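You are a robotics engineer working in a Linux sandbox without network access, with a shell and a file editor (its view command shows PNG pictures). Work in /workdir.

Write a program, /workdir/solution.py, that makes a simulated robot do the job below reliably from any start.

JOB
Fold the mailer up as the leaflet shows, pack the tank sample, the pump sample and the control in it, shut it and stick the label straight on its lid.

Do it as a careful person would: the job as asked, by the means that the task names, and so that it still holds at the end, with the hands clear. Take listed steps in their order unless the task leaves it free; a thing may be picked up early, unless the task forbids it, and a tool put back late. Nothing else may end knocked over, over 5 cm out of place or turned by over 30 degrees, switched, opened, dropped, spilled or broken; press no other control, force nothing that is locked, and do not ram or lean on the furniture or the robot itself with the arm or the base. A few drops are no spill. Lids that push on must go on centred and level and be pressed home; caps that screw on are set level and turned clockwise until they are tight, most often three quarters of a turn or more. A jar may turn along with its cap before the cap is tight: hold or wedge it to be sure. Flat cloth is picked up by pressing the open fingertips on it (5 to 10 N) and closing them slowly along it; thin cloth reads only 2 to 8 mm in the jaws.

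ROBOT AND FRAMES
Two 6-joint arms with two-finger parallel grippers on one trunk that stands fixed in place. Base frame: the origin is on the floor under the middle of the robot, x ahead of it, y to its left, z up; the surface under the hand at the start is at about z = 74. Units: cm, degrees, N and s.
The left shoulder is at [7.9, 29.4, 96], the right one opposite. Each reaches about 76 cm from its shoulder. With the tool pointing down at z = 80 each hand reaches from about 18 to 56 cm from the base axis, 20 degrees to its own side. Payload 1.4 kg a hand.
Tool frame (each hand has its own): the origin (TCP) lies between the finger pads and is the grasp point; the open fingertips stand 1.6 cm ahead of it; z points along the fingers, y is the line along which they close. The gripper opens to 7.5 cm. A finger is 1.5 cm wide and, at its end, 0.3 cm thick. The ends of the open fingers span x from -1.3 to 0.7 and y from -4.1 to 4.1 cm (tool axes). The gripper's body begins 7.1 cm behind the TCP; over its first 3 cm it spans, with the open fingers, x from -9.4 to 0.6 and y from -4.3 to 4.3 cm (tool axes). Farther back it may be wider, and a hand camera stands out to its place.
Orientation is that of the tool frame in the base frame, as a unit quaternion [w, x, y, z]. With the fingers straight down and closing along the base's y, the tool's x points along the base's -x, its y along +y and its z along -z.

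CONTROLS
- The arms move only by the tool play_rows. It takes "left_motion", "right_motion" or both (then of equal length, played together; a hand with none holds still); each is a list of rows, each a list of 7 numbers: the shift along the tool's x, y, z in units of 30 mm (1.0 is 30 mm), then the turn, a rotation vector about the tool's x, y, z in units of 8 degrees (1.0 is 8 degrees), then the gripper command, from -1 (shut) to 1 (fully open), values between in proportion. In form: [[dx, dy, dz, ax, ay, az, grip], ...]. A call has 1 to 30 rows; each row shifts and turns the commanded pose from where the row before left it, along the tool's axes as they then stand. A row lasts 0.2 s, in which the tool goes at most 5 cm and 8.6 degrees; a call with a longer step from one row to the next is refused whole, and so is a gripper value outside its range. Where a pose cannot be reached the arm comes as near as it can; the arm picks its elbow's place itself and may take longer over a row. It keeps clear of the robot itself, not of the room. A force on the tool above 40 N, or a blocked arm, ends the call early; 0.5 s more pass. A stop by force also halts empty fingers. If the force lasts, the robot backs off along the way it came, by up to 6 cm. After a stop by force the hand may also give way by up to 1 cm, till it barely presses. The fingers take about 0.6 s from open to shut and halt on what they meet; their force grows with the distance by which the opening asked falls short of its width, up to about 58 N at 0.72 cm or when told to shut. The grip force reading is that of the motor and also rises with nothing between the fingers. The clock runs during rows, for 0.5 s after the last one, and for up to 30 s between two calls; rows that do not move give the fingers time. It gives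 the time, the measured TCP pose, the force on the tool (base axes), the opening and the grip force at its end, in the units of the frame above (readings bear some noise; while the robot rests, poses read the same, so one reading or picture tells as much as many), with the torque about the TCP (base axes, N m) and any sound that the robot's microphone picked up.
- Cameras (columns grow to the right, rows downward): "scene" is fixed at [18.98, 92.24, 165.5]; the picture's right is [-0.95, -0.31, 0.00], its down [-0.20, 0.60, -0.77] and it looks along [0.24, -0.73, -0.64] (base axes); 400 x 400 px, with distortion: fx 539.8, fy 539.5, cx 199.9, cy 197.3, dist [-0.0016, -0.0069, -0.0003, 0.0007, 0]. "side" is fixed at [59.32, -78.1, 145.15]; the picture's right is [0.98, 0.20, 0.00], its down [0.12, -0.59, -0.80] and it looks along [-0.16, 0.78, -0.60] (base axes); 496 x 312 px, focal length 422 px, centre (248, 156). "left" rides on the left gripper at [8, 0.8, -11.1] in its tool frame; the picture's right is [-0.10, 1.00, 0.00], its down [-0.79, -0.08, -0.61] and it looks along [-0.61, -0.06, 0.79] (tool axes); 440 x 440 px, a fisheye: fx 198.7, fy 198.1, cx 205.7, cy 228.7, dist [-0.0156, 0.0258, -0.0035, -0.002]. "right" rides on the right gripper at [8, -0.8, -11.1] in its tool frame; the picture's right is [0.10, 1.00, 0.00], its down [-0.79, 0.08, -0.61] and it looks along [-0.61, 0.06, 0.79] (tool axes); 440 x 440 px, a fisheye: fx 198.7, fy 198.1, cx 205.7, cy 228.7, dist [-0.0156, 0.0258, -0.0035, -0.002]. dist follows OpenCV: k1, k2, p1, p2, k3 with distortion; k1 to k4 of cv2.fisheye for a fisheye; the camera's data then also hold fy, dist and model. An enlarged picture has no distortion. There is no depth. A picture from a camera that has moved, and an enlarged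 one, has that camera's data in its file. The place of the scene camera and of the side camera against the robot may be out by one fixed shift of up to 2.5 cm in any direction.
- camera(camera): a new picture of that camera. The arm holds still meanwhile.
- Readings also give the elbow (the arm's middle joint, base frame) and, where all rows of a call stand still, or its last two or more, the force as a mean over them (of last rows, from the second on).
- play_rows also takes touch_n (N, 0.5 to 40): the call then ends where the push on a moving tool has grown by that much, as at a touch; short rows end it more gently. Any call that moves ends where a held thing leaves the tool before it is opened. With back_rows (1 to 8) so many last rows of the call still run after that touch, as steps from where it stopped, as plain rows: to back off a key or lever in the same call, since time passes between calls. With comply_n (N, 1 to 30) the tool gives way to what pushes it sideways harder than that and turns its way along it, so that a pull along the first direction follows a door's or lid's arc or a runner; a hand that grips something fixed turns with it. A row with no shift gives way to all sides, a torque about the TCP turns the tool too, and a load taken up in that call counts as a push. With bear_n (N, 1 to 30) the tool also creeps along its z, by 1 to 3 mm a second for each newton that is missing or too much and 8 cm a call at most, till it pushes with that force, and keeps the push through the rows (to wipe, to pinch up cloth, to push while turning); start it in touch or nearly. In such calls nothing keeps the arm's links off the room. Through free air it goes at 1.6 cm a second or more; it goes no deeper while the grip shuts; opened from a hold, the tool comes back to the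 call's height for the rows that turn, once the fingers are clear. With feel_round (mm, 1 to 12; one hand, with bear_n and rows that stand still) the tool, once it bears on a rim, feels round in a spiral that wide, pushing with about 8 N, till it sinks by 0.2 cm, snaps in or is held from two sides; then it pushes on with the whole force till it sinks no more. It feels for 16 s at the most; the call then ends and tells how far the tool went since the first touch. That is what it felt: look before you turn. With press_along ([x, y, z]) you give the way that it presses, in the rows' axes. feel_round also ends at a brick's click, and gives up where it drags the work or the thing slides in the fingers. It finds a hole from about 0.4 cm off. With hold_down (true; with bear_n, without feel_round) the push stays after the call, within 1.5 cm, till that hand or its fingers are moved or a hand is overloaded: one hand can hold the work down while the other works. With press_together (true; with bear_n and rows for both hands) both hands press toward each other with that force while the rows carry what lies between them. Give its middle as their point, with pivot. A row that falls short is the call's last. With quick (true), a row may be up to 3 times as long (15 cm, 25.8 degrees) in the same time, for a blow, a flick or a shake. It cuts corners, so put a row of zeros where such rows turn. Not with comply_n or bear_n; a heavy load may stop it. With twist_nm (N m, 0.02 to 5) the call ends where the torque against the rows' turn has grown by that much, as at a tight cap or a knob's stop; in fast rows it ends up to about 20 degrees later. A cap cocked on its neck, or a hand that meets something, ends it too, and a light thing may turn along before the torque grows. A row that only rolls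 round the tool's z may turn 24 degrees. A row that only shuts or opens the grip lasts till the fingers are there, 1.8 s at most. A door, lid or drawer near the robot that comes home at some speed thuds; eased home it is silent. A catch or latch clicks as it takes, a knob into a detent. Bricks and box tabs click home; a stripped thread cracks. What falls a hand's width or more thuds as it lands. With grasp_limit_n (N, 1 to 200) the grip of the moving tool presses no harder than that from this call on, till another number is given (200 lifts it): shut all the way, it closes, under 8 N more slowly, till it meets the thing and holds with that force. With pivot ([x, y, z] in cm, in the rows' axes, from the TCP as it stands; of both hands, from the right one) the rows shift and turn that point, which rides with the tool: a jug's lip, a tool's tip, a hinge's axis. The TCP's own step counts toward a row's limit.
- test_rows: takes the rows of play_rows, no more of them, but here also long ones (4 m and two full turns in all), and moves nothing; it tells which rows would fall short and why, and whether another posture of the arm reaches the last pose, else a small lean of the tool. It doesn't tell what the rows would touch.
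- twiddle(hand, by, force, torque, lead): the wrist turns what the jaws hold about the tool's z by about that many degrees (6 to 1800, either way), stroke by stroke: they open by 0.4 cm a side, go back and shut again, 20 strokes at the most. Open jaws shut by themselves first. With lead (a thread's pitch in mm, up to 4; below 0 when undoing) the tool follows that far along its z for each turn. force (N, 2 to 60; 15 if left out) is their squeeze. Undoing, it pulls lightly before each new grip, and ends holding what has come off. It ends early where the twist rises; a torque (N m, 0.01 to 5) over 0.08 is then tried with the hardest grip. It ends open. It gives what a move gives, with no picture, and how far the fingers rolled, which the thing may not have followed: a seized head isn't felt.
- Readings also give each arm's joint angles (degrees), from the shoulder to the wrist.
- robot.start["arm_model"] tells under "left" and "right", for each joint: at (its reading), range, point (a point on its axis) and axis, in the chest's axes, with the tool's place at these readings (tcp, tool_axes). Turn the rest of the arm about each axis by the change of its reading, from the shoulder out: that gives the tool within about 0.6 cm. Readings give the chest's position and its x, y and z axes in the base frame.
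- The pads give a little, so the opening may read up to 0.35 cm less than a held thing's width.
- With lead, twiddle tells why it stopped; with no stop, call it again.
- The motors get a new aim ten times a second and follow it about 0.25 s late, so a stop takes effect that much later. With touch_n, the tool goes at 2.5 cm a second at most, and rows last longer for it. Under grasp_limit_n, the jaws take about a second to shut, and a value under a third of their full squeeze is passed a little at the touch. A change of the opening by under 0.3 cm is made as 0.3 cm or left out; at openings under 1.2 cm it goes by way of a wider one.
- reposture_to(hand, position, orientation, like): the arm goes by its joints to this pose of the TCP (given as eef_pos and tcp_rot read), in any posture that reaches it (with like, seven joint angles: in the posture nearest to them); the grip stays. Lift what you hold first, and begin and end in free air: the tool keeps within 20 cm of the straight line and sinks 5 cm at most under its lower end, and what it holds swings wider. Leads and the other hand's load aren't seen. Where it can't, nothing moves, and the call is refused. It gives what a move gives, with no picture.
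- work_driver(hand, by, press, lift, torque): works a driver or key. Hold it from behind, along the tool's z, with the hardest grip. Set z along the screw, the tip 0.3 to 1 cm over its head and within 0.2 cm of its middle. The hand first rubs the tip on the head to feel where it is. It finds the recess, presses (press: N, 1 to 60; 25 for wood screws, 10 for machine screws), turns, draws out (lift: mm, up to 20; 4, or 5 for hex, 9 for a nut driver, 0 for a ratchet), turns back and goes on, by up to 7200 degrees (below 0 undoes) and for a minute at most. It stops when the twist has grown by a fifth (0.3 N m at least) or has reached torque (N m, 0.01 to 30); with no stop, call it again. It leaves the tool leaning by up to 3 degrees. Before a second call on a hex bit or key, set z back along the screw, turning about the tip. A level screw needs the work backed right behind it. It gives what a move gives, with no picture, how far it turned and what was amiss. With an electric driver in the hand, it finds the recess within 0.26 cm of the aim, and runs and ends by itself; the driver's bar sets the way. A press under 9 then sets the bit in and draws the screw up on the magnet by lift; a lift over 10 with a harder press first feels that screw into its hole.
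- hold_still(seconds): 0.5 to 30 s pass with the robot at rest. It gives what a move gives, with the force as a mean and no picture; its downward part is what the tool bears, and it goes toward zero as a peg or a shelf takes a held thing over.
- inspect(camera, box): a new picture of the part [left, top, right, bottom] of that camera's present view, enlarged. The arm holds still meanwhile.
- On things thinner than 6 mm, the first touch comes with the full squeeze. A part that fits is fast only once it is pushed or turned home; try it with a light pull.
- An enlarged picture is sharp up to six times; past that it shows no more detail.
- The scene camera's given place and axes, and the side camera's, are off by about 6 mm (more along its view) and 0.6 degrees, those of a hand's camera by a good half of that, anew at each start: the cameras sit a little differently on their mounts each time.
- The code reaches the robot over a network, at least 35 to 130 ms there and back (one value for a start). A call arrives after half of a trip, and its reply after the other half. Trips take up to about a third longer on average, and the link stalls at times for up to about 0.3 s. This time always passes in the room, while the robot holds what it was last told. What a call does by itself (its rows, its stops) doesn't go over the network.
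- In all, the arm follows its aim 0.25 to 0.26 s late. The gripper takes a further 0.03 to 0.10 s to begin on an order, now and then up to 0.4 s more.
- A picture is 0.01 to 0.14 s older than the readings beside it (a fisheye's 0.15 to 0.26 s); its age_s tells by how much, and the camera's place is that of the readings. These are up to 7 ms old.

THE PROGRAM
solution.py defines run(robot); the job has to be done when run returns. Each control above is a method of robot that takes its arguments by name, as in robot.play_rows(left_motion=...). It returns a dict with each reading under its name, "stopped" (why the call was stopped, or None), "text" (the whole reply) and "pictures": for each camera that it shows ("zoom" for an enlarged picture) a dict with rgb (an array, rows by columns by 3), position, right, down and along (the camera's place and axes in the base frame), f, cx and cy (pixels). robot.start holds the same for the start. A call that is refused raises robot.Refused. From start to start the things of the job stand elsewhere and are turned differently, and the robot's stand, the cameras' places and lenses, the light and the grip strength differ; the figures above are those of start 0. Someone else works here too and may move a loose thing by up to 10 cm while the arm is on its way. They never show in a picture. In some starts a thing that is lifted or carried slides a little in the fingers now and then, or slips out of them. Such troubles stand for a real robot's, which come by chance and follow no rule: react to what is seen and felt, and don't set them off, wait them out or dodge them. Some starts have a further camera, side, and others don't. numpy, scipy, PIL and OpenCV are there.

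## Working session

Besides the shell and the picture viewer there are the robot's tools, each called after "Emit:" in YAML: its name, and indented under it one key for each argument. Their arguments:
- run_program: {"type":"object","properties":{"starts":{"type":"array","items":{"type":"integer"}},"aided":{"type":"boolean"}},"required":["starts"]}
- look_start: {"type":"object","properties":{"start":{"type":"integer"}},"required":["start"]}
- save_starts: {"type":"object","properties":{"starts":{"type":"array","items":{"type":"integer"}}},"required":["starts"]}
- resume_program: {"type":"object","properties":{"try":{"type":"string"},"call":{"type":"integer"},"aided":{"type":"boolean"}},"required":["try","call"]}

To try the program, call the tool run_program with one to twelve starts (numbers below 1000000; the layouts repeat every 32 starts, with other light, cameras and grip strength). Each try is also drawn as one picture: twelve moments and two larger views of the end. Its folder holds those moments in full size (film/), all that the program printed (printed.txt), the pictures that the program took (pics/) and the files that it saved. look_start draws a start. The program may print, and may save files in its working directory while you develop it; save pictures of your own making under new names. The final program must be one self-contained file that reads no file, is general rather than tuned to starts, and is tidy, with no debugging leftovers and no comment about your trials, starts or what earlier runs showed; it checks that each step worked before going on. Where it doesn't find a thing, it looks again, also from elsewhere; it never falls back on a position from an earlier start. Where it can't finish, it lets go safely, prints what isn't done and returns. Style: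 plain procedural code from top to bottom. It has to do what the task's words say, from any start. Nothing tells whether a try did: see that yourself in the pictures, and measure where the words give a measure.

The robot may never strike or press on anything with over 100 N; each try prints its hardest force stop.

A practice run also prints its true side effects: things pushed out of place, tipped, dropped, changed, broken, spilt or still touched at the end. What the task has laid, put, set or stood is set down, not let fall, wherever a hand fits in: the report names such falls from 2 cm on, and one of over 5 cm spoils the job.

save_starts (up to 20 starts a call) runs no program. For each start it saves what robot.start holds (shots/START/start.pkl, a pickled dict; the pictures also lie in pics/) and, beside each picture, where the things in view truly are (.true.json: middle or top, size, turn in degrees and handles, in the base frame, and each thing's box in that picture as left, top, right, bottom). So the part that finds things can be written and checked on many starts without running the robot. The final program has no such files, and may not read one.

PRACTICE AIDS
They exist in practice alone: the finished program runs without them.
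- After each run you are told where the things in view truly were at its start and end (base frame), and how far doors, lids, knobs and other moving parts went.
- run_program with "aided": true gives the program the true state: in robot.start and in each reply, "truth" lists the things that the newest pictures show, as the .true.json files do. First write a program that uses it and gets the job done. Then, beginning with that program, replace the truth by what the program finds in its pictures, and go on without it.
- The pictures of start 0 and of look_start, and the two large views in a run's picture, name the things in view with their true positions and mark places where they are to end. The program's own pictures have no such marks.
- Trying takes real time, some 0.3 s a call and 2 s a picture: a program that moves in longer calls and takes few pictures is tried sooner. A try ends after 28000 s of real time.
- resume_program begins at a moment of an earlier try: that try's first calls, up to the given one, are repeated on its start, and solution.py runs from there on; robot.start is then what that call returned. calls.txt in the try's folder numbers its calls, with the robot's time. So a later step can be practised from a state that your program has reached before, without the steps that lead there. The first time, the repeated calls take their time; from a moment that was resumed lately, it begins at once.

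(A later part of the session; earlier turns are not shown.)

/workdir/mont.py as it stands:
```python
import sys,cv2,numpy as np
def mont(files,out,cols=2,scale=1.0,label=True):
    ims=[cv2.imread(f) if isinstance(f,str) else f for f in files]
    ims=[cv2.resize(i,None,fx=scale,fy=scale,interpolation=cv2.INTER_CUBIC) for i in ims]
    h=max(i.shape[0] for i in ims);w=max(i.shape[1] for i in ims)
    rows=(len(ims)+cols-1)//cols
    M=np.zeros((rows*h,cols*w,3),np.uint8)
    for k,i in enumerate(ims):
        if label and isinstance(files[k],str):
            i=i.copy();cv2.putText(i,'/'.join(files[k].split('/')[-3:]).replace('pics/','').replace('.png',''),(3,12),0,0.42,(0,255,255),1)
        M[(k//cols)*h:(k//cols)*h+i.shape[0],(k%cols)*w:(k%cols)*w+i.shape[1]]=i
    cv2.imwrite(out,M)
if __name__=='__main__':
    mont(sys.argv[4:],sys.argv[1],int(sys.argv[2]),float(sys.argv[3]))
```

```bash
cd /workdir; ls; ls src st runs | head -100; wc -l src/*.py dev.py
```

```text
__pycache__
calan.py
calan2.py
calan3.py
dev.py
ex.py
fing.py
kin.py
lib.py
mont.py
pics
pics.sh
runs
shots
solution.py
src
st
st_a.pkl
start0
t_find.py
t_top.py
v
vis.py
runs:
003_start4
004_start0
005_start0
006_start0
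007_start0
008_start0
009_start0
010_start4
011_start5
011_start7
012_start0
013_start0
013_start29
014_start29
015_start29
016_start29
017_start29
018_start29
019_start29
020_start29
021_start29
022_start29
023_start29
024_start29
025_start2
025_start6
026_start29
027_start29
028_start29
029_start29
030_start29
031_start29
032_start29
033_start29

src:
a_core.py
b_cam.py
c_survey.py
d_mailer.py
e_fold.py

st:
cal389.pkl
cal396.pkl
coll.pkl
edge.pkl
frontflat.pkl
lifted.pkl
poke.pkl
pried.pkl
  286 src/a_core.py
  235 src/b_cam.py
   70 src/c_survey.py
   60 src/d_mailer.py
   61 src/e_fold.py
  104 dev.py
  816 total
```

```bash
cd /workdir; cat src/a_core.py
```

```text
"""Fold a roll-end mailer, pack three sample jars in it, shut it and label it."""
import cv2
import numpy as np
from scipy.ndimage import map_coordinates
from scipy.optimize import least_squares
from scipy.spatial.transform import Rotation

HANDS = ('left', 'right')
SIDE = {'left': 1, 'right': -1}
TABLE = 74.0
UP = np.array([0.0, 0.0, 1.0])
JOINTS = [0, 1, 3, 4, 5, 6]
STIFFNESS = np.array([80, 80, 80, 17, 12, 12])
OPEN, SHUT = 7.5, 0.08

# All that the program knows: readings, commanded poses, calibration and the mailer's state.
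K = {}


class Trouble(Exception):
    """A step that cannot be finished."""


# ---------------------------------------------------------------- geometry

def vec(*v):
    return np.array(v, float)


def unit(v):
    v = np.asarray(v, float)
    return v / np.linalg.norm(v)


def cross(a, b):
    return np.array([a[1] * b[2] - a[2] * b[1], a[2] * b[0] - a[0] * b[2], a[0] * b[1] - a[1] * b[0]])


def turn(v):
    """Rotation matrix of a rotation vector."""
    return cv2.Rodrigues(np.asarray(v, float))[0]


def spin(axis, degrees):
    return turn(unit(axis) * np.radians(degrees))


def rotvec(R):
    v = vec(R[2, 1] - R[1, 2], R[0, 2] - R[2, 0], R[1, 0] - R[0, 1]) / 2
    s, c = np.linalg.norm(v), (np.trace(R) - 1) / 2
    if c < -0.9:
        return Rotation.from_matrix(R).as_rotvec()
    return v if s < 1e-9 else v * np.arctan2(s, c) / s


def angle_between(A, B):
    return np.degrees(np.linalg.norm(rotvec(A.T @ B)))


def wrap(degrees):
    return (degrees + 180) % 360 - 180


def sin(degrees):
    return np.sin(np.radians(degrees))


def cos(degrees):
    return np.cos(np.radians(degrees))


def tool(fingers, camera_side):
    """Tool axes from the way the fingers point and the side that the hand camera is on."""
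    z = unit(fingers)
    x = unit(np.asarray(camera_side, float) - z * np.dot(camera_side, z))
    return np.column_stack([x, cross(z, x), z])


# ---------------------------------------------------------------- arm model

def read_arm(model, chest):
    u, _, v = np.linalg.svd(np.array(model['tool_axes']).T)
    return dict(at=np.radians(model['at'])[JOINTS], range=np.radians(model['range'])[JOINTS],
                point=np.array(model['point'])[JOINTS] + chest, axis=[unit(model['axis'][j]) for j in JOINTS],
                tcp=np.array(model['tcp']) + chest, axes=u @ v)


def forward(hand, q):
    """Nominal tool pose for joint angles, with each joint's point and axis."""
    arm = K['arm'][hand]
    R, t = np.eye(3), np.zeros(3)
    points, axes = np.empty((6, 3)), np.empty((6, 3))
    for j in range(6):
        p, a = arm['point'][j], arm['axis'][j]
        points[j], axes[j] = R @ p + t, R @ a
        Q = turn(a * (q[j] - arm['at'][j]))
        t = t + R @ (p - Q @ p)
        R = R @ Q
    return R @ arm['tcp'] + t, R @ arm['axes'], points, axes


def inverse(hand, p, R, q):
    """Joint angles for a nominal pose, and by how much (cm) they miss it."""
    limits = K['arm'][hand]['range']
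    for _ in range(40):
        a, A, points, axes = forward(hand, q)
        error = np.r_[p - a, 15 * rotvec(R @ A.T)]
        if np.linalg.norm(error) < 0.02:
            break
        J = np.vstack([np.cross(axes, a - points).T, 15 * axes.T])
        step = np.linalg.solve(J.T @ J + 0.3 * np.eye(6), J.T @ error)
        new = np.clip(q + step * min(1, 0.4 / np.abs(step).max()), limits[:, 0], limits[:, 1])
        if np.abs(new - q).max() < 1e-4:
            break
        q = new
    return q, np.linalg.norm(error)


# An arm's error: joint offsets, shift and turn of its mount, give of the joints under their
# own weight, shift and turn of the hand camera. These are the values to expect and their spread.
ERROR_MEAN = np.r_[np.zeros(6), 0, 0, 0, 0, -0.018, 0, np.radians([0, 0.05, 0.1, 0.3, 0.15, 0]), np.zeros(6)]
ERROR_SPREAD = np.r_[np.radians([0.6, 0.9, 1.2, 4.5, 2.5, 2.5]), 1.2, 0.6, 0.4, 0.006, 0.012, 0.004,
                     np.radians([0.001, 0.05, 0.15, 0.2, 0.2, 0.001]), 0.35, 0.35, 0.4, 0.006, 0.006, 0.006]


def weight_torques(points, axes, p, R):
    masses = ((1.2, (points[1] + points[2]) / 2), (0.9, (points[2] + points[3]) / 2),
              (0.45, (points[3] + points[4]) / 2), (0.4, points[5]), (0.7, p + R @ vec(-4, 0, -10)))
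    torques = np.zeros(6)
    for j in range(1, 6):
        arm = sum(m * (c - points[j]) for m, c in masses[j - 1:])
        torques[j] = 0.0981 * (arm[0] * axes[j][1] - arm[1] * axes[j][0])
    return torques


def true_pose(hand, p, R, q, error=None):
    """Where the tool truly is when it reads (p, R) at joint angles q."""
    e = K['error'][hand] if error is None else error
    a, A, points, axes = forward(hand, q)
    b, B, _, _ = forward(hand, q + e[:6] + e[12:18] * weight_torques(points, axes, a, A))
    mount, foot = turn(e[9:12]), K['arm'][hand]['point'][0]
    return foot + e[6:9] + mount @ (b + p - a - foot), mount @ B @ A.T @ R


def reading_for(hand, p, R, q):
    """The reading at which the tool truly is at (p, R), with its joint angles and their miss."""
    a, A, _, _ = forward(hand, q)
    for _ in range(4):
        b, B = true_pose(hand, a, A, q)
        if np.linalg.norm(p - b) + 0.25 * angle_between(B, R) < 0.03:
            return a, A, q, 0.0
        a, A = a + p - b, R @ B.T @ A
        q, miss = inverse(hand, a, A, q)
    return a, A, q, miss


def reading(hand):
    r = K['last']
    w, x, y, z = r[hand + '_tcp_rot']
    return (np.array(r[hand + '_eef_pos'], float), Rotation.from_quat([x, y, z, w]).as_matrix(),
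            np.radians(r[hand + '_joint angles'])[JOINTS])


def where(hand):
    return true_pose(hand, *reading(hand))


def width(hand):
    return K['last'][hand + '_width']


def slack(hand, p, R):
    """Degrees that the joints have left at a pose; below 0 if it is out of reach."""
    arm = K['arm'][hand]
    foot = arm['point'][0]
    start = np.radians([-SIDE[hand] * np.degrees(np.arctan2(p[1] - foot[1], p[0] - foot[0])), 35, 100, 30, 90, 0])
    _, _, q, miss = reading_for(hand, p, R, start)
    if miss > 0.1:
        return -10 * miss
    room = np.degrees(np.minimum(q - arm['range'][:, 0], arm['range'][:, 1] - q))
    return (room - [0, 0, 12, 0, 8, 0]).min()


# ---------------------------------------------------------------- moving

def call(name, **arguments):
    reply = getattr(K['robot'], name)(**arguments)
    if 't' in reply:
        K['last'] = {key: value for key, value in reply.items() if key != 'pictures'}
    return reply


def begin(robot):
    start = robot.start
    K.clear()
    K.update(robot=robot, last=start, command={}, goal={}, push={}, trim={}, folds={}, contact={hand: vec(0, 0, 1.6) for hand in HANDS}, opening={hand: OPEN for hand in HANDS},
             arm={hand: read_arm(start['arm_model'][hand], np.array(start['chest position'])) for hand in HANDS},
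             error={hand: ERROR_MEAN.copy() for hand in HANDS},
             pose=None, lie=0, lies={}, sights=[], tips={}, mount={}, fixed={})
    for hand in HANDS:
        resume_from_reading(hand)


def resume_from_reading(hand):
    K['command'][hand] = reading(hand)
    K['goal'][hand] = where(hand)
    K['push'][hand], K['trim'][hand] = np.zeros(3), np.zeros(3)


def give(hand, q, push):
    """The shift and turn by which the soft arm has to be sent beyond a pose to push there with a force."""
    p, R, points, axes = forward(hand, q)
    bend = np.cross(axes, p + R @ K['contact'][hand] - points) @ push / 100 / STIFFNESS
    return bend @ np.cross(axes, p - points), turn(bend @ axes)


def play(paths, speed=4.0, turning=8.0, rest=0, push=None, **options):
    """Move hands together through equally many true poses (p, R, opening or None); speeds are per row.

    A hand's push (N) is built up on the way to the first pose and stays. Returns whether all rows ran as asked."""
    hands = list(paths)
    rows, marks = {hand: [] for hand in hands}, {hand: [] for hand in hands}
    goal, command, opening = dict(K['goal']), dict(K['command']), dict(K['opening'])
    pushed, push = dict(K['push']), dict(K['push'], **(push or {}))

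    def add_row(hand, p, R, force):
        a, A, q = command[hand]
        b, B, q, _ = reading_for(hand, p + K['trim'][hand], R, q)
        beyond, tilt = give(hand, q, force)
        shift, twist = A.T @ (b + beyond - a), np.degrees(rotvec(A.T @ tilt @ B))
        part = min(1, 4.95 / max(np.linalg.norm(shift), 1e-6), 8.55 / max(np.linalg.norm(twist), 1e-6))
        command[hand] = a + A @ shift * part, A @ turn(np.radians(twist) * part), q
        grip = float(np.clip(opening[hand] / OPEN * 2 - 1, -1, 1))
        rows[hand].append([*(shift * part / 3).tolist(), *(twist * part / 8).tolist(), grip])
        marks[hand].append((command[hand], (p, R), opening[hand], force))

    for stops in zip(*paths.values()):
        count = 1
        for hand, (p, R, _) in zip(hands, stops):
            count = max(count, np.linalg.norm(p - goal[hand][0]) / speed, angle_between(goal[hand][1], R) / turning,
                        np.linalg.norm(push[hand] - pushed[hand]) / 5)
        count = int(np.ceil(count - 1e-6))
        for hand, (p, R, wide) in zip(hands, stops):
            a, A = goal[hand]
            opening[hand] = opening[hand] if wide is None else wide
            for f in np.arange(1, count + 1) / count:
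                K['trim'][hand] = K['trim'][hand] * np.exp(-np.linalg.norm(p - a) / count / 8)
                add_row(hand, a + (p - a) * f, A @ turn(rotvec(A.T @ R) * f), pushed[hand] + (push[hand] - pushed[hand]) * f)
            goal[hand], pushed[hand] = (p, R), push[hand]
    for hand in hands:
        rows[hand] += [[0.0] * 6 + rows[hand][-1][6:]] * rest
        marks[hand] += marks[hand][-1:] * rest
    total = len(rows[hands[0]])
    for first in range(0, total, 30):
        reply = call('play_rows', **{hand + '_motion': rows[hand][first:first + 30] for hand in hands}, **options)
        cut = bool(reply['stopped']) or 'out of reach' in reply['text']
        for hand in hands:
            K['command'][hand], K['goal'][hand], K['opening'][hand], K['push'][hand] = marks[hand][min(first + 30, total) - 1]
            if cut or 'bear_n' in options:
                resume_from_reading(hand)
        if cut:
            return False
    return True


def follow(hand, stops, push=None, **options):
    return play({hand: stops}, push=None if push is None else {hand: push * np.ones(3)}, **options)


def move(hand, p, R=None, opening=None, **options):
    return follow(hand, [(p, K['goal'][hand][1] if R is None else R, opening)], **options)


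def shift(hand, by, **options):
    return move(hand, K['goal'][hand][0] + by, **options)


def set_jaws(hand, opening, rest=2, **options):
    return move(hand, K['goal'][hand][0], None, opening, rest=rest, **options)


def settle(hand):
    """Take out what the joints' friction has left between a free hand and its goal, for the moves nearby."""
    miss = K['goal'][hand][0] - where(hand)[0]
    if np.linalg.norm(miss) < 0.8:
        K['trim'][hand] = K['trim'][hand] + miss
```

```bash
cd /workdir; cat src/d_mailer.py src/e_fold.py dev.py
```

```text
# ---------------------------------------------------------------- the mailer's panels

def both_sides(half):
    return half + [(-x, y) for x, y in half[::-1]]


# Each panel on the flat blank: what it hangs on, a point of its crease, the way outward from it, and its outline.
PANELS = {'base': (None, (0, 0), (0, 0), both_sides([(8.79, -5.15), (8.79, 5.15)])),
          'front': ('base', (0, -5.15), (0, -1), both_sides([(8.5, -10.87), (8.5, -5.15)])),
          'back': ('base', (0, 5.15), (0, 1), both_sides([(8.5, 5.15), (8.5, 10.95)])),
          'lid': ('back', (0, 10.95), (0, 1), both_sides([(7.7, 10.95), (7.7, 20.9)])),
          'tuck': ('lid', (0, 20.9), (0, 1), both_sides([(7.27, 20.9), (7.27, 23.7), (7.1, 24.55), (6.62, 25.28),
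                                                         (5.9, 25.76), (5.07, 25.93)]))}
for side_name, s_ in (('right', 1), ('left', -1)):
    for name_, parent_, hinge_, outline_ in (
            ('front ear', 'front', (8.48, -8), [(8.48, -10.7), (10.67, -10.53), (13.2, -9.07), (13.2, -5.78), (8.48, -5.45)]),
            ('back ear', 'back', (8.48, 8), [(8.48, 5.45), (13.2, 5.78), (13.2, 9.07), (10.67, 10.53), (8.48, 10.7)]),
            ('outer', 'base', (8.79, 0), [(8.79, -5.25), (14.6, -5.25), (14.6, 5.25), (8.79, 5.25)]),
            ('top', side_name + ' outer', (14.6, 0), [(14.6, -4.9), (15.24, -4.85), (15.24, 4.85), (14.6, 4.9)]),
            ('inner', side_name + ' top', (15.24, 0), [(15.24, -4.82), (20.88, -4.53), (20.88, 4.53), (15.24, 4.82)]),
            ('wing', 'lid', (7.64, 16), [(7.64, 11.2), (8.9, 11.45), (9.95, 12.1), (11.0, 13.1), (11.9, 14.25),
                                         (12.6, 15.35), (12.6, 18.41), (7.64, 20.25)])):
        PANELS[side_name + ' ' + name_] = (parent_, (s_ * hinge_[0], hinge_[1]), (s_, 0), [(s_ * x, y) for x, y in outline_][::s_])
ACROSS = {'right': 1, 'left': -1}
SPRING = 20


def panel_frame(name, folds=None, base=None):
    """Origin and axes that take a point of the flat blank (z from the card's middle) to where it is on a panel."""
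    parent, hinge, outward, _ = PANELS[name]
    if parent is None:
        origin, axes = frame_of(K['pose']) if base is None else base
        return origin + axes[:, 2] * CARD / 2, axes
    origin, axes = panel_frame(parent, folds, base)
    angle = folds[name] if folds and name in folds else K['folds'].get(name, 0.0)
    fold, hinge = spin((outward[1], -outward[0], 0), angle), vec(*hinge, 0)
    return origin + axes @ (hinge - fold @ hinge), axes @ fold


def on_panel(name, x, y, z=0.0, folds=None, base=None):
    origin, axes = panel_frame(name, folds, base)
    return origin + axes @ vec(x, y, z)


def place(x, y, z):
    """A point given in the mailer's frame."""
    origin, axes = frame_of(K['pose'])
    return origin + axes @ vec(x, y, z)


def way(x, y, z):
    """A direction given in the mailer's frame."""
    return frame_of(K['pose'])[1] @ vec(x, y, z)


def tip_at(point, R, opening=SHUT, finger=0, depth=1.6):
    """The stop at which a fingertip (finger 1 or -1 by its side along the tool's y, 0 for the middle) is at a point."""
    return point - R @ vec(0, finger * opening / 2, depth), R, opening


# ---------------------------------------------------------------- folding

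def pry_front_wall(hand):
    """One fingertip pins the base, the other one takes the wall's edge and lifts it by rocking the hand."""
    start, x = K['folds'].get('front', 0.0), 3.5 * ACROSS[hand]
    inset = min(2.0, 7.1 - 5.72 * cos(start))
    pin = place(x, inset - 5.15, CARD)

    def rocked(degrees):
        return tool(way(0, -sin(degrees - 2.3), -cos(degrees - 2.3)), way(ACROSS[hand], 0, 0))

    def edge(fold):
        return vec(inset + 5.72 * cos(fold), 5.72 * sin(fold))

    def bearing(fold):
        return np.degrees(np.arctan2(*edge(fold)[::-1]))

    finger = 1 if rocked(0)[:, 1] @ way(0, 1, 0) > 0 else -1
    follow(hand, [tip_at(pin + 5 * UP, rocked(0), OPEN, finger), tip_at(pin + 1.5 * UP, rocked(0), OPEN, finger)])
    follow(hand, [tip_at(pin + 0.7 * UP, rocked(0), OPEN, finger)], speed=0.4)
    settle(hand)
    K['contact'][hand] = vec(0, finger * (1.5 if start < 4 else 3.5), 1.6)
    follow(hand, [tip_at(pin, rocked(0), OPEN, finger)] * 2, speed=0.4, push=-16 * UP)
    follow(hand, [(*tip_at(pin, rocked(0), edge(start)[0], finger)[:2], 0)], grasp_limit_n=12, rest=1)
    K['contact'][hand] = vec(0, finger * 3.3, 1.6)
    stops = []
    for fold in np.linspace(start, start + (24 if start < 4 else 46), 7)[1:]:
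        rock = bearing(fold) - bearing(start)
        stops.append((*tip_at(pin, rocked(rock), edge(fold) @ vec(cos(rock), sin(rock)), finger)[:2], 0))
    sh('shut',hand,finger)
    follow(hand, stops, push=-26 * UP, turning=4)
    sh('rocked',hand,finger);angles()
    follow(hand, [tip_at(pin, rocked(rock), width(hand), finger)], push=-3 * UP, grasp_limit_n=200)
    follow(hand, [tip_at(pin + 0.3 * UP, rocked(rock), OPEN, finger), tip_at(pin + 8 * UP, rocked(rock / 2), OPEN, finger)], push=0)
    K['contact'][hand] = vec(0, 0, 1.6)


def wall_grip(hand, x, fold, lean=0.0, opening=0, height=4.0, base=None):
    """The stop at which a hand holds the front wall from above, leaning outward."""
    origin, axes = panel_frame('front', {'front': fold}, base)
    side = ACROSS[hand]
    return origin + axes @ vec(x, -5.15 - height, 0), axes @ tool((-side * sin(lean), cos(lean), 0), (side, 0, 0)), opening


def leaning(hand, outward, forward=0.0, camera=(0, -1, 0)):
    """Tool axes with the hand leaning out to its own side and the fingers pointing toward the lid by so many degrees."""
    return tool(way(-ACROSS[hand] * np.tan(np.radians(outward)), np.tan(np.radians(forward)), -1), way(*camera))


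def hold_down(hand, x, y, R, force=18):
    spot = place(x, y, CARD)
    follow(hand, [tip_at(spot + 8 * UP, R), tip_at(spot + UP, R)])
    follow(hand, [tip_at(spot, R)], speed=0.5)
    shift(hand, 0, push=-force * UP)


def let_up(hand, height=9):
    shift(hand, 0.3 * UP, push=0)
    shift(hand, height * UP)
# development helpers: loads the src files into this namespace
import glob,pickle,time,json,os
for _f in sorted(glob.glob('/workdir/src/*.py')): exec(compile(open(_f).read(),_f,'exec'))
np.set_printoptions(precision=2,suppress=True,linewidth=180)
TRUTH={};N=[0]
_call=call
def call(name,**a):
    r=_call(name,**a);N[0]+=1
    for t in r.get('truth',[]) or []: TRUTH[t['name']]=dict(t,n=N[0])
    if 'text' in r and name not in('camera','inspect'):
        ex=[l for l in r['text'].split('\n') if not (l.split(':')[0] in ('t','chest position','chest axes') or l.startswith(('left_','right_')) or 'joints allow' in l)]
        if ex: print('   !',N[0],' | '.join(ex)[:260])
    return r
def save(name):
    pickle.dump(({k:v for k,v in K.items() if k!='robot'},TRUTH,N[0]),open('/workdir/st/%s.pkl'%name,'wb'));print('saved',name,'at call',N[0])
def load(robot,name):
    k,t,n=pickle.load(open('/workdir/st/%s.pkl'%name,'rb'));K.clear();K.update(k);K['robot']=robot;K.setdefault('folds',{});K.setdefault('trim',{h:np.zeros(3) for h in HANDS});K.setdefault('contact',{h:vec(0,0,1.6) for h in HANDS});K.setdefault('push',{h:np.zeros(3) for h in HANDS});TRUTH.update(t);N[0]=n
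def truth_pose():
    t=TRUTH['mailer'];return vec(*t['centre'][:2],t['yaw'])
def angles():
    t=TRUTH['mailer'];last=max(x['n'] for x in TRUTH.values())
    print('   T#%d'%N[0],t['centre'],t['yaw'],t['tilt'],' '.join('%s%s=%.0f'%('' if x['n']==last else '~',x['name'][7:].replace('right ','R').replace('left ','L').replace(' wall','').replace(' ',''),x['now']) for x in TRUTH.values() if 'now' in x and abs(x['now'])>0.9))
def show(tag,h,tip=(0,0,1.6)):
    p,R=where(h);g,G=K['goal'][h];o,M=frame_of(K['pose'])
    print('#%d %s %s t=%.0f tip=%s lag=%s/%.1f F=%s w=%.2f'%(N[0],tag,h,K['last']['t'],M.T@(p+R@vec(*tip)-o),M.T@(p-g),angle_between(R,G),M.T@K['last'][h+'_wrist_force'],width(h)))
def loadpic(f):
    f=f.replace('.png','').replace('.json',''); c=json.load(open(f+'.json'))
    c['rgb']=cv2.imread(f+'.png')[:,:,::-1].copy(); return c
def zoom(c,P,size):
    k=K['fixviews'][c]; u=project(k,np.asarray(P,float))[0]; s=size/2*k['f'][0]/np.linalg.norm(P-k['p']);H,W=k['rgb'].shape[:2]
    return call('inspect',camera=c,box=[int(max(0,u[0]-s)),int(max(0,u[1]-s)),int(min(W,u[0]+s)),int(min(H,u[1]+s))])['pictures']['zoom']
def tsync(c='scene',size=45):
    """pose from the truth (dev only), through a zoom of a fixed camera"""
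    zoom(c,place(0,3,4),size)
    K['pose']=truth_pose()+K['toff'];angles()
def tip(h,f=0):
    p,R=where(h);o,M=frame_of(K['pose']);return M.T@(p+R@vec(0,f*width(h)/2,1.6)-o)
def sh(t,h,f=0):
    p,R=where(h);g,G=K['goal'][h];o,M=frame_of(K['pose'])
    print('#%d %s %s tip=%s lag=%s/%.1f F=%s w=%.2f/%.0fN'%(N[0],t,h[0],tip(h,f),M.T@(p-g),angle_between(R,G),np.round(M.T@K['last'][h+'_wrist_force']),width(h),K['last'][h+'_gripper_force']))

TN={'front':'front wall','back':'back wall','lid':'lid','tuck':'tuck flap'}
for _s in ('left','right'):
    TN.update({_s+' front ear':_s+' front ear',_s+' back ear':_s+' back ear',_s+' outer':_s+' outer wall',_s+' top':_s+' wall top',_s+' inner':_s+' inner wall',_s+' wing':_s+' lid wing'})
def tfold():
    for k,v in TN.items():
        if 'mailer '+v in TRUTH: K['folds'][k]=TRUTH['mailer '+v]['now']
def ts(show=True):
    """pose and folds from the newest truth"""
    t=TRUTH['mailer'];K['pose']=truth_pose()+K['toff'];tfold()
    if show: angles()
_tsync=tsync
def tsync(c='scene',size=45):
    _tsync(c,size);tfold()
# gripper as points in the tool frame
def _hull(V,n=7):
    V=np.array(V,float);out=[V]
    for i in range(len(V)):
        for j in range(i): out.append(V[i]+(V[j]-V[i])*np.linspace(0,1,2+int(np.linalg.norm(V[j]-V[i])/0.6))[1:-1,None])
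    return np.vstack(out)
_F=np.vstack([_hull([(0.65,0,1.6),(-0.55,0,1.6),(0.65,0.2,1.6),(-0.55,0.2,1.6),(0.65,0.73,-1.25),(0.65,0,-1.25),(-3,0,-1.25),(-3,0.4,-1.25)]),
    _hull([(0.65,0.73,-1.25),(0.65,0,-1.25),(-3,0,-1.25),(-3,0.4,-1.25),(0.7,2.6,-5.6),(0.7,0,-7),(0.7,2.6,-7),(-8,0,-7),(-8,1.0,-7)])])
_B=_hull([(x,y,z) for x in(-9.4,0.6) for y in(-4.4,4.4) for z in(-7.1,-10)])
_W=np.array([(-4.4+3.2*cos(a),3.2*sin(a),z) for a in range(0,360,20) for z in np.arange(-10,-25,-0.8)])
_C=np.vstack([vec(8,0,-11.4)+1.5*np.array([unit(v) for v in np.random.default_rng(0).normal(size=(60,3))]),_hull([(8,0,-11.4),(-1.5,0,-14.5)])])
def grip_points(stop):
    p,R,w=stop
    return {k:p+v@R.T for k,v in dict(fp=_F+(0,w/2,0),fm=(_F+(0,w/2,0))*(1,-1,1),body=_B,wrist=_W,cam=_C).items()}
def clear(stop,folds=None,base=None,limit=0.6):
    """which parts come nearer than limit to which panels"""
    out=[]
    for k,P in grip_points(stop).items():
        d=P[:,2].min()-TABLE
        if d<limit: out.append('%s-table %.1f'%(k,d))
        for n in PANELS:
            o,M=panel_frame(n,folds,base);Q=(P-o)@M;poly=np.array(PANELS[n][3],float)
            e=np.roll(poly,-1,0)-poly;nn=np.column_stack([e[:,1],-e[:,0]])/np.linalg.norm(e,axis=1)[:,None]
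            if ((poly.mean(0)-poly)*nn).sum(1).max()>0: nn=-nn
            d2=(Q[:,:2]@nn.T-(poly*nn).sum(1)).max(1);dz=np.abs(Q[:,2])-0.15
            d=np.hypot(np.maximum(d2,0),np.maximum(dz,0)).min()
            if d<limit: out.append('%s-%s %.1f'%(k,n,d))
    return out
def tryrows(paths):
    """test_rows on stops; returns the text"""
    a={}
    for h,st in paths.items():
        p,R,q=K['command'][h];rows=[]
        for s in st:
            b,B,q,_=reading_for(h,s[0],s[1],q)
            rows.append([*(R.T@(b-p)/3).tolist(),*(np.degrees(rotvec(R.T@B))/8).tolist(),float((s[2] if s[2] is not None else 7.5)/7.5*2-1)]);p,R=b,B
        a[h+'_motion']=rows
    try: return _call('test_rows',**a)['text']
    except K['robot'].Refused as e: return 'refused '+str(e)
def arm_points(h,p,R,w=1.0):
    """sample points of the arm (nominal), with part index"""
    foot=K['arm'][h]['point'][0]
    q0=np.radians([-SIDE[h]*np.degrees(np.arctan2(p[1]-foot[1],p[0]-foot[0])),35,100,30,90,0])
    a,A,q,miss=reading_for(h,p,R,q0);_,_,P,X=forward(h,q)
    L=lambda u,v,n:u+(v-u)*np.linspace(0,1,n)[:,None]
    T=lambda *v:a+A@vec(*v)
    parts=[L(P[2],P[3],8),L(P[3],P[4],3),L(P[4],P[5],3),L(T(-4.4,0,-13),T(-4.4,0,-10),2),
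      np.array([T(x,y,-8.6) for x in(-8,-4.4,-0.8) for y in(-3,0,3)]),np.array([T(-1.2,s*(w/2+0.7),-4) for s in(1,-1)]+[T(-4.5,s*(w/2+0.4),-5) for s in(1,-1)]),
      np.array([T(0,s*w/2,0.6) for s in(1,-1)]),L(T(8,0.8*SIDE[h],-11.3),T(2,0,-13),3)]
    return np.vstack(parts),np.concatenate([[i]*len(x) for i,x in enumerate(parts)]),miss,q
```

```bash
cd /workdir; cat src/b_cam.py src/c_survey.py; cat solution.py; cat pics.sh
```

```text
# ---------------------------------------------------------------- cameras

def view_of(picture):
    """A picture with its camera as a place and a matrix of the axes right, down and along."""
    u, _, v = np.linalg.svd(np.column_stack([picture['right'], picture['down'], picture['along']]))
    return dict(rgb=picture['rgb'], p=np.array(picture['position'], float), R=u @ v,
                f=vec(picture['f'], picture.get('fy', picture['f'])), c=vec(picture['cx'], picture['cy']) - 0.5,
                fisheye=picture['dist'] if picture.get('model') == 'fisheye' else None)


def project(view, points):
    X = (np.atleast_2d(points) - view['p']) @ view['R']
    if view['fisheye'] is None:
        return X[:, :2] / np.maximum(X[:, 2:], 1e-3) * view['f'] + view['c']
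    k = view['fisheye']
    r = np.hypot(X[:, 0], X[:, 1]) + 1e-9
    t = np.minimum(np.arctan2(r, X[:, 2]), 1.45)
    s = t * t
    return X[:, :2] * (t * (1 + s * (k[0] + s * (k[1] + s * (k[2] + s * k[3])))) / r)[:, None] * view['f'] + view['c']


def rays(view, pixels):
    m = (np.atleast_2d(pixels) - view['c']) / view['f']
    r = np.linalg.norm(m, axis=1) + 1e-9
    t = np.arctan(r)
    if view['fisheye'] is not None:
        k, t = view['fisheye'], r
        for _ in range(5):
            s = np.minimum(t * t, 2.1)
            t = r / (1 + s * (k[0] + s * (k[1] + s * (k[2] + s * k[3]))))
    return np.column_stack([m * (np.sin(t) / r)[:, None], np.cos(t)]) @ view['R'].T


def on_level(view, pixels, z):
    d = rays(view, pixels)
    return view['p'] + d * ((z - view['p'][2]) / np.minimum(d[:, 2], -1e-3))[:, None]


def in_picture(view, pixels):
    h, w = view['rgb'].shape[:2]
    inside = (pixels[:, 0] > 3) & (pixels[:, 0] < w - 4) & (pixels[:, 1] > 3) & (pixels[:, 1] < h - 4)
    if view['fisheye'] is not None:
        inside &= np.linalg.norm((pixels - view['c']) / view['f'], axis=1) < 1.07
    return inside


def nudged(view, x):
    """The view with its camera shifted by x[:3] and turned by x[3:]."""
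    return dict(view, p=view['p'] + x[:3], R=turn(x[3:]) @ view['R'])


def hand_view(hand, picture):
    """A hand camera's picture with the readings and the camera's given place in the tool frame."""
    view = view_of(picture)
    p, R, q = reading(hand)
    view.update(hand=hand, reading=(p, R, q), width=width(hand), mount=(R.T @ (view['p'] - p), R.T @ view['R']))
    return placed(view)


def placed(view, error=None):
    """A hand camera's view, put where the calibration says that the camera is."""
    e = K['error'][view['hand']] if error is None else error
    p, R = true_pose(view['hand'], *view['reading'], e)
    return dict(view, p=p + R @ (view['mount'][0] + e[18:21]), R=R @ turn(e[21:24]) @ view['mount'][1], tool=(p, R))


def look(camera):
    picture = call('camera', camera=camera)['pictures'][camera]
    if camera in HANDS:
        return hand_view(camera, picture)
    return nudged(view_of(picture), K['fixed'].get(camera, np.zeros(6)))


def blueness(rgb):
    f = rgb.astype(np.float32)
    return cv2.GaussianBlur(f[..., 2] - f[..., 0], (0, 0), 0.6)


def sample(image, pixels):
    return map_coordinates(image, [pixels[..., 1], pixels[..., 0]], order=1, mode='nearest')


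def find_steps(image, pixels, normals, reach):
    """The strongest fall of the image along each normal: its place, its height and the value before it."""
    s = np.arange(-reach - 3, reach + 3.01, 0.5)
    profile = sample(image, pixels[:, None] + s[None, :, None] * normals[:, None])
    fall, s = (profile[:, :-4] - profile[:, 4:])[:, 4:-4], s[6:-6]
    k = np.clip(np.argmax(fall * (1 - 0.3 * (s / reach) ** 2), 1), 1, len(s) - 2)
    i = np.arange(len(pixels))
    a, b, c = fall[i, k - 1], fall[i, k], fall[i, k + 1]
    offset = s[k] + 0.25 * np.clip((a - c) / np.minimum(a - 2 * b + c, -1e-3), -1, 1)
    return pixels + offset[:, None] * normals, b, profile[i, k + 1]


def picture_normals(view, points, tangents, outward):
    """Pixels of edge points and the edges' normals in the picture, toward the side of `outward`."""
    u = project(view, points)
    t = project(view, points + 0.05 * tangents) - u
    n = np.column_stack([t[:, 1], -t[:, 0]]) / (np.linalg.norm(t, axis=1)[:, None] + 1e-9)
    return u, n * np.where(((project(view, points + 0.05 * outward) - u) * n).sum(1) < 0, -1, 1)[:, None]


# ---------------------------------------------------------------- the flat blank and calibration

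# Half of the blank's outline, in runs, in the mailer's frame: x across, y toward the lid.
OUTLINE = [[(1.0, -10.87), (8.53, -10.87)],
           [(8.53, -10.7), (10.67, -10.53), (13.2, -9.07), (13.2, -5.78)],
           [(13.4, -5.25), (14.69, -5.25)], [(14.69, -4.85), (20.88, -4.53), (20.88, -1.0)],
           [(20.88, 1.0), (20.88, 4.53), (14.69, 4.85)], [(14.69, 5.25), (13.4, 5.25)],
           [(13.2, 5.78), (13.2, 9.07), (10.67, 10.53), (9.2, 10.65)],
           [(8.9, 11.45), (9.95, 12.1), (11.0, 13.1), (11.9, 14.25), (12.6, 15.35), (12.6, 18.41), (7.77, 20.2)],
           [(7.27, 20.9), (7.27, 23.7), (7.1, 24.55), (6.62, 25.28), (5.9, 25.76), (5.07, 25.93), (0.0, 25.93)]]
CARD = 0.3


def blank_edges():
    points, normals = [], []
    for run_ in OUTLINE:
        for a, b in zip(np.array(run_[:-1]), np.array(run_[1:])):
            length = np.linalg.norm(b - a)
            d, count = (b - a) / length, max(1, int((length - 0.4) / 0.5))
            for f in (np.arange(count) + 0.5) / count:
                p = a + d * (0.2 + f * (length - 0.4))
                points += [(s * p[0], p[1], CARD) for s in (1, -1)]
                normals += [(s * d[1], -d[0], 0) for s in (1, -1)]
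    return np.array(points), np.array(normals)


def frame_of(pose):
    """Origin and axes of something that lies on the table at (x, y, degrees)."""
    return vec(pose[0], pose[1], TABLE), spin(UP, pose[2])


def fit_camera_to_blank(view, pose, reaches):
    """Move the camera till the blank's outline fits: the view, the fit's weight matrix and the edge points used."""
    origin, axes = frame_of(pose)
    points, normals = blank_edges()
    points, normals = origin + points @ axes.T, normals @ axes.T
    blue, bright = blueness(view['rgb']), view['rgb'].max(2).astype(np.float32)
    x = np.zeros(6)
    for reach in reaches:
        u, n = picture_normals(nudged(view, x), points, np.cross(normals, UP), normals)
        found, fall, before = find_steps(blue, u, n, reach)
        good = (fall > np.maximum(10, 0.3 * before)) & (before > 15) & in_picture(view, found)
        good &= sample(bright, found + 3 * n) > 0.5 * sample(bright, found - 2.5 * n)
        fit = least_squares(lambda x: np.r_[((project(nudged(view, x), points[good]) - found[good]) * n[good]).sum(1),
                                            x[:3] / 4, x[3:] / 0.2], x, loss='cauchy', f_scale=max(0.4, reach / 5))
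        x = fit.x
    count = int((np.abs(fit.fun[:-6]) < 0.7).sum())
    return nudged(view, x), fit.jac.T @ fit.jac / 0.6 ** 2, count if count > 0.8 * good.sum() else 0


# A finger's outline as its own camera sees it, from the pad's plane outward.
FINGER = np.array([[0.7, 2.6, -5.6], [0.62, 0.73, -1.25], [0.62, 0.2, 1.55], [0.62, 0, 1.6], [-0.55, 0, 1.6], [-2.9, 0, -1.2]])
FINGER_BIAS = vec(0, 0.07, 0.13)


def fingertip_shift(views):
    """By how much the camera's given place is off, judged at the open fingertips in several pictures."""
    points, tangents, outward = [], [], []
    for a, b, parts, side in ((0, 1, np.linspace(0.3, 0.9, 8), 1), (1, 2, np.linspace(0.15, 0.85, 8), 1),
                              (3, 4, np.linspace(0.35, 0.75, 3), -1), (4, 5, np.linspace(0.15, 0.9, 8), -1)):
        for f in parts:
            for s in (1, -1):
                points.append((FINGER[a] + (FINGER[b] - FINGER[a]) * f + vec(0, views[0]['width'] / 2, 0)) * (1, s, 1))
                tangents.append(unit(FINGER[b] - FINGER[a]) * (1, s, 1))
                outward.append(vec(0, s * side, 0))
    points, tangents, outward = np.array(points), np.array(tangents), np.array(outward)
    view = dict(views[0], p=views[0]['mount'][0], R=views[0]['mount'][1])
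    dark = -cv2.GaussianBlur(np.mean([v['rgb'].max(2) for v in views], 0).astype(np.float32), (0, 0), 0.6)
    x = np.zeros(6)
    for reach in (9, 6, 3, 2):
        u, n = picture_normals(nudged(view, x), points, tangents, outward)
        found, fall, _ = find_steps(dark, u, n, reach)
        good = fall > 10
        fit = least_squares(lambda x: np.r_[((project(nudged(view, x), points[good]) - found[good]) * n[good]).sum(1),
                                            x[:3] * 0.7, x[3:] * 50], x, loss='cauchy', f_scale=max(0.4, reach / 4))
        x = fit.x
    if (np.abs(fit.fun[:-6]) < 0.6).sum() < 0.6 * len(points):
        return None
    return x[:3] + cross(x[3:], vec(0, 0, 1.6) - view['p']) - FINGER_BIAS


def sight_blank(view, reaches):
    """Keep where a hand camera stands against the flat blank, for the calibration."""
    fitted, weight, count = fit_camera_to_blank(view, K['pose'], reaches)
    if count < 70:
        return False
    origin, axes = frame_of(K['pose'])
    spread = np.linalg.inv(weight) + np.diag([0.08 ** 2] * 3 + [0.0025 ** 2] * 3)
    K['sights'].append(dict(view=dict(view, rgb=None), p=axes.T @ (fitted['p'] - origin), R=axes.T @ fitted['R'],
                            weight=np.linalg.cholesky(np.linalg.inv(spread)).T, lie=K['lie']))
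    return True


def calibrate():
    """Fit both arms' errors and each lie of the blank to all sightings."""
    lies = sorted({s['lie'] for s in K['sights']})
    K['lies'][K['lie']] = K['pose']
    x = np.r_[np.concatenate([(K['error'][hand] - ERROR_MEAN) / ERROR_SPREAD for hand in HANDS]),
              np.concatenate([K['lies'][lie] for lie in lies])]

    def sight_misfit(x, sight):
        k, j = 24 * HANDS.index(sight['view']['hand']), 48 + 3 * lies.index(sight['lie'])
        view = placed(sight['view'], ERROR_MEAN + ERROR_SPREAD * x[k:k + 24])
        origin, axes = frame_of(x[j:j + 3])
        return sight['weight'] @ np.r_[origin + axes @ sight['p'] - view['p'], rotvec(axes @ sight['R'] @ view['R'].T)]

    for _ in range(3):
        rows, values = [np.eye(48, len(x))], [x[:48]]
        for k, hand in enumerate(HANDS):
            if K['tips'].get(hand) is not None:
                lever = vec(0, 0, 1.6) - K['mount'][hand]
                row = np.zeros((3, len(x)))
                row[:, 24 * k + 18:24 * k + 24] = np.hstack([np.eye(3), np.cross(np.eye(3), lever).T]) * ERROR_SPREAD[18:]
                rows.append(row / 0.06)
                values.append((row @ x - K['tips'][hand]) / 0.06)
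        for sight in K['sights']:
            k, j = 24 * HANDS.index(sight['view']['hand']), 48 + 3 * lies.index(sight['lie'])
            value, row = sight_misfit(x, sight), np.zeros((6, len(x)))
            for i in [*range(k, k + 24), *range(j, j + 3)]:
                row[:, i] = (sight_misfit(x + 1e-3 * np.eye(1, len(x), i)[0], sight) - value) / 1e-3
            sight['misfit'] = np.linalg.norm(value)
            trust = 1.0 if len(K['sights']) < 5 else min(1, (5 / max(sight['misfit'], 1e-6)) ** 0.5)
            rows.append(row * trust)
            values.append(value * trust)
        x = x - np.linalg.lstsq(np.vstack(rows), np.concatenate(values), rcond=None)[0]
    for k, hand in enumerate(HANDS):
        K['error'][hand] = ERROR_MEAN + ERROR_SPREAD * x[24 * k:24 * k + 24]
        K['goal'][hand] = true_pose(hand, *K['command'][hand])
    for k, lie in enumerate(lies):
        K['lies'][lie] = x[48 + 3 * k:51 + 3 * k]
    K['pose'] = K['lies'][K['lie']]


# ---------------------------------------------------------------- finding the blank

def blue_score(rgb):
    """1 where a picture shows blue card, -1 where it shows something else, 0 where it is too dark to tell."""
    f = cv2.GaussianBlur(rgb.astype(np.float32), (0, 0), 0.8)
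    tint = (f[..., 2] - f[..., 0]) / (f[..., 2] + f[..., 0] + 20)
    score = np.clip((tint - 0.13) / 0.06, -1, 1)
    return np.where((score < 0) & (f.max(2) < 55), 0, score).astype(np.float32)


def table_map(view, image, z=TABLE):
    """An image of a view laid onto a level plane: rows along x from 0, columns along y from -60, 0.5 cm apart."""
    x, y = np.mgrid[0:100:0.5, -60:70:0.5]
    points = np.column_stack([x.ravel(), y.ravel(), np.full(x.size, z)])
    u = project(view, points)
    seen = in_picture(view, u) & ((points - view['p']) @ view['R'][:, 2] > 0)
    return (sample(image, u) * seen).reshape(x.shape).astype(np.float32)


def search_blank(views, yaws):
    """The pose at which the blank's shape fits the blue in the views best, and the share of it that they show."""
    blue = np.clip(sum(table_map(view, blue_score(view['rgb'])) for view in views), -1, 1)
    half = np.array([p for run_ in OUTLINE for p in run_])
    outline = np.vstack([half, half[::-1] * (-1, 1)])
    best = (-np.inf, None)
    for yaw in yaws:
        shape = np.zeros((121, 121), np.float32)
        cv2.fillPoly(shape, [np.int32(np.round((outline @ spin(UP, yaw)[:2, :2].T * 2 + 60)[:, ::-1]))], 1)
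        scores = cv2.filter2D(blue, -1, 2 * shape - cv2.dilate(shape, np.ones((9, 9))), borderType=cv2.BORDER_CONSTANT)
        i, j = np.unravel_index(np.argmax(scores), scores.shape)
        if scores[i, j] / shape.sum() > best[0]:
            best = scores[i, j] / shape.sum(), vec(i / 2, j / 2 - 60, wrap(yaw))
    return best[1], best[0]


def aimed_at_blank(view):
    """The view moved over the table till the blank shows where it is taken to lie."""
    seen, _ = search_blank([view], K['pose'][2] + np.arange(-12, 13, 3))
    (a, A), (b, B) = frame_of(seen), frame_of(K['pose'])
    return dict(view, p=b + B @ A.T @ (view['p'] - a), R=B @ A.T @ view['R'])


def within_reach(hand, p, R, room=6):
    """The place nearest to p, toward the hand's shoulder, at which the tool can stand like this."""
    toward = unit(vec(14, 30 * SIDE[hand], p[2]) - p)
    return next((p + toward * d for d in range(0, 30, 2) if slack(hand, p + toward * d, R) > room), None)


def parking(hand):
    return vec(26, 40 * SIDE[hand], 98), tool(-UP, (-1, 0.3 * SIDE[hand], 0)), OPEN


def survey(hand):
    """Look at the flat blank from several sides, to learn where the hand truly is."""
    side, views = SIDE[hand], []
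    for ahead, inward, azimuth, height in ((0.1, 0.1, 170, 17), (0.7, 0.1, 180, 12), (0.5, 0.7, 130, 12), (0, 0.9, 90, 12),
                                           (0, 0.1, 95, 13), (0.3, 0.4, 215, 12)):
        R = tool((ahead, -side * inward, -1), (cos(azimuth), side * sin(azimuth), 0))
        origin, axes = frame_of(K['pose'])
        p = within_reach(hand, origin + 3 * axes[:, 1] + vec(-3, 3 * side, height), R)
        if p is None or not move(hand, p, R, OPEN, rest=1):
            continue
        views.append(look(hand))
        K['mount'][hand] = views[0]['mount'][0]
        if sight_blank(aimed_at_blank(views[-1]), (16, 10, 6, 3, 2)):
            calibrate()
    K['tips'][hand] = fingertip_shift(views)
    calibrate()
import sys; sys.path.insert(0,'/workdir')
from dev import *
def run(robot):
    load(robot,'cal396');rng=np.random.default_rng(1);log=[]
    play({h:[(vec(33,24*SIDE[h],90),tool((0.1,-0.5*SIDE[h],-1),(-1,0,0)),1.0)] for h in HANDS})
    def rand(h,near):
        s=SIDE[h]
        while True:
            az=rng.uniform(60,300) if rng.random()<0.75 else rng.uniform(0,360)
            R=tool((rng.uniform(0,1.5) if near else rng.uniform(-0.3,0.6),-s*rng.uniform(-0.1,1.5),-1),(cos(az),s*sin(az),0))
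            p=vec(rng.uniform(20,36),s*rng.uniform(-2,22),rng.uniform(76,88)) if near else vec(rng.uniform(32,46),s*rng.uniform(0,12),rng.uniform(76,86))
            if slack(h,p,R)>5: return p,R,1.0
    def plate(P): return np.hypot(np.maximum(P[:,0]-15,0),np.maximum(np.abs(P[:,2]-88)-3,0))
    n=0
    while n<300:
        s=rand('right',True);P,_,_,_=arm_points('right',*s)
        if not 1.5<plate(P).min()<9: continue
        log.append((None,s,tryrows({'right':[s]})));n+=1
    n=0
    while n<500:
        a,b=rand('left',False),rand('right',False)
        d=np.linalg.norm(arm_points('left',*a)[0][:,None]-arm_points('right',*b)[0][None],axis=2).min()
        if not 2<d<13: continue
        log.append((a,b,tryrows({'left':[a],'right':[b]})));n+=1
    pickle.dump(log,open('/workdir/st/coll.pkl','wb'))
#!/bin/bash
# usage: pics.sh cols scale [pattern] [rundir]
d=${4:-$(ls -d runs/* | tail -1)}
python3 mont.py v/a.png $1 $2 $(ls $d/pics/*.png | grep -v 000_ | grep -E "${3:-.}")
```

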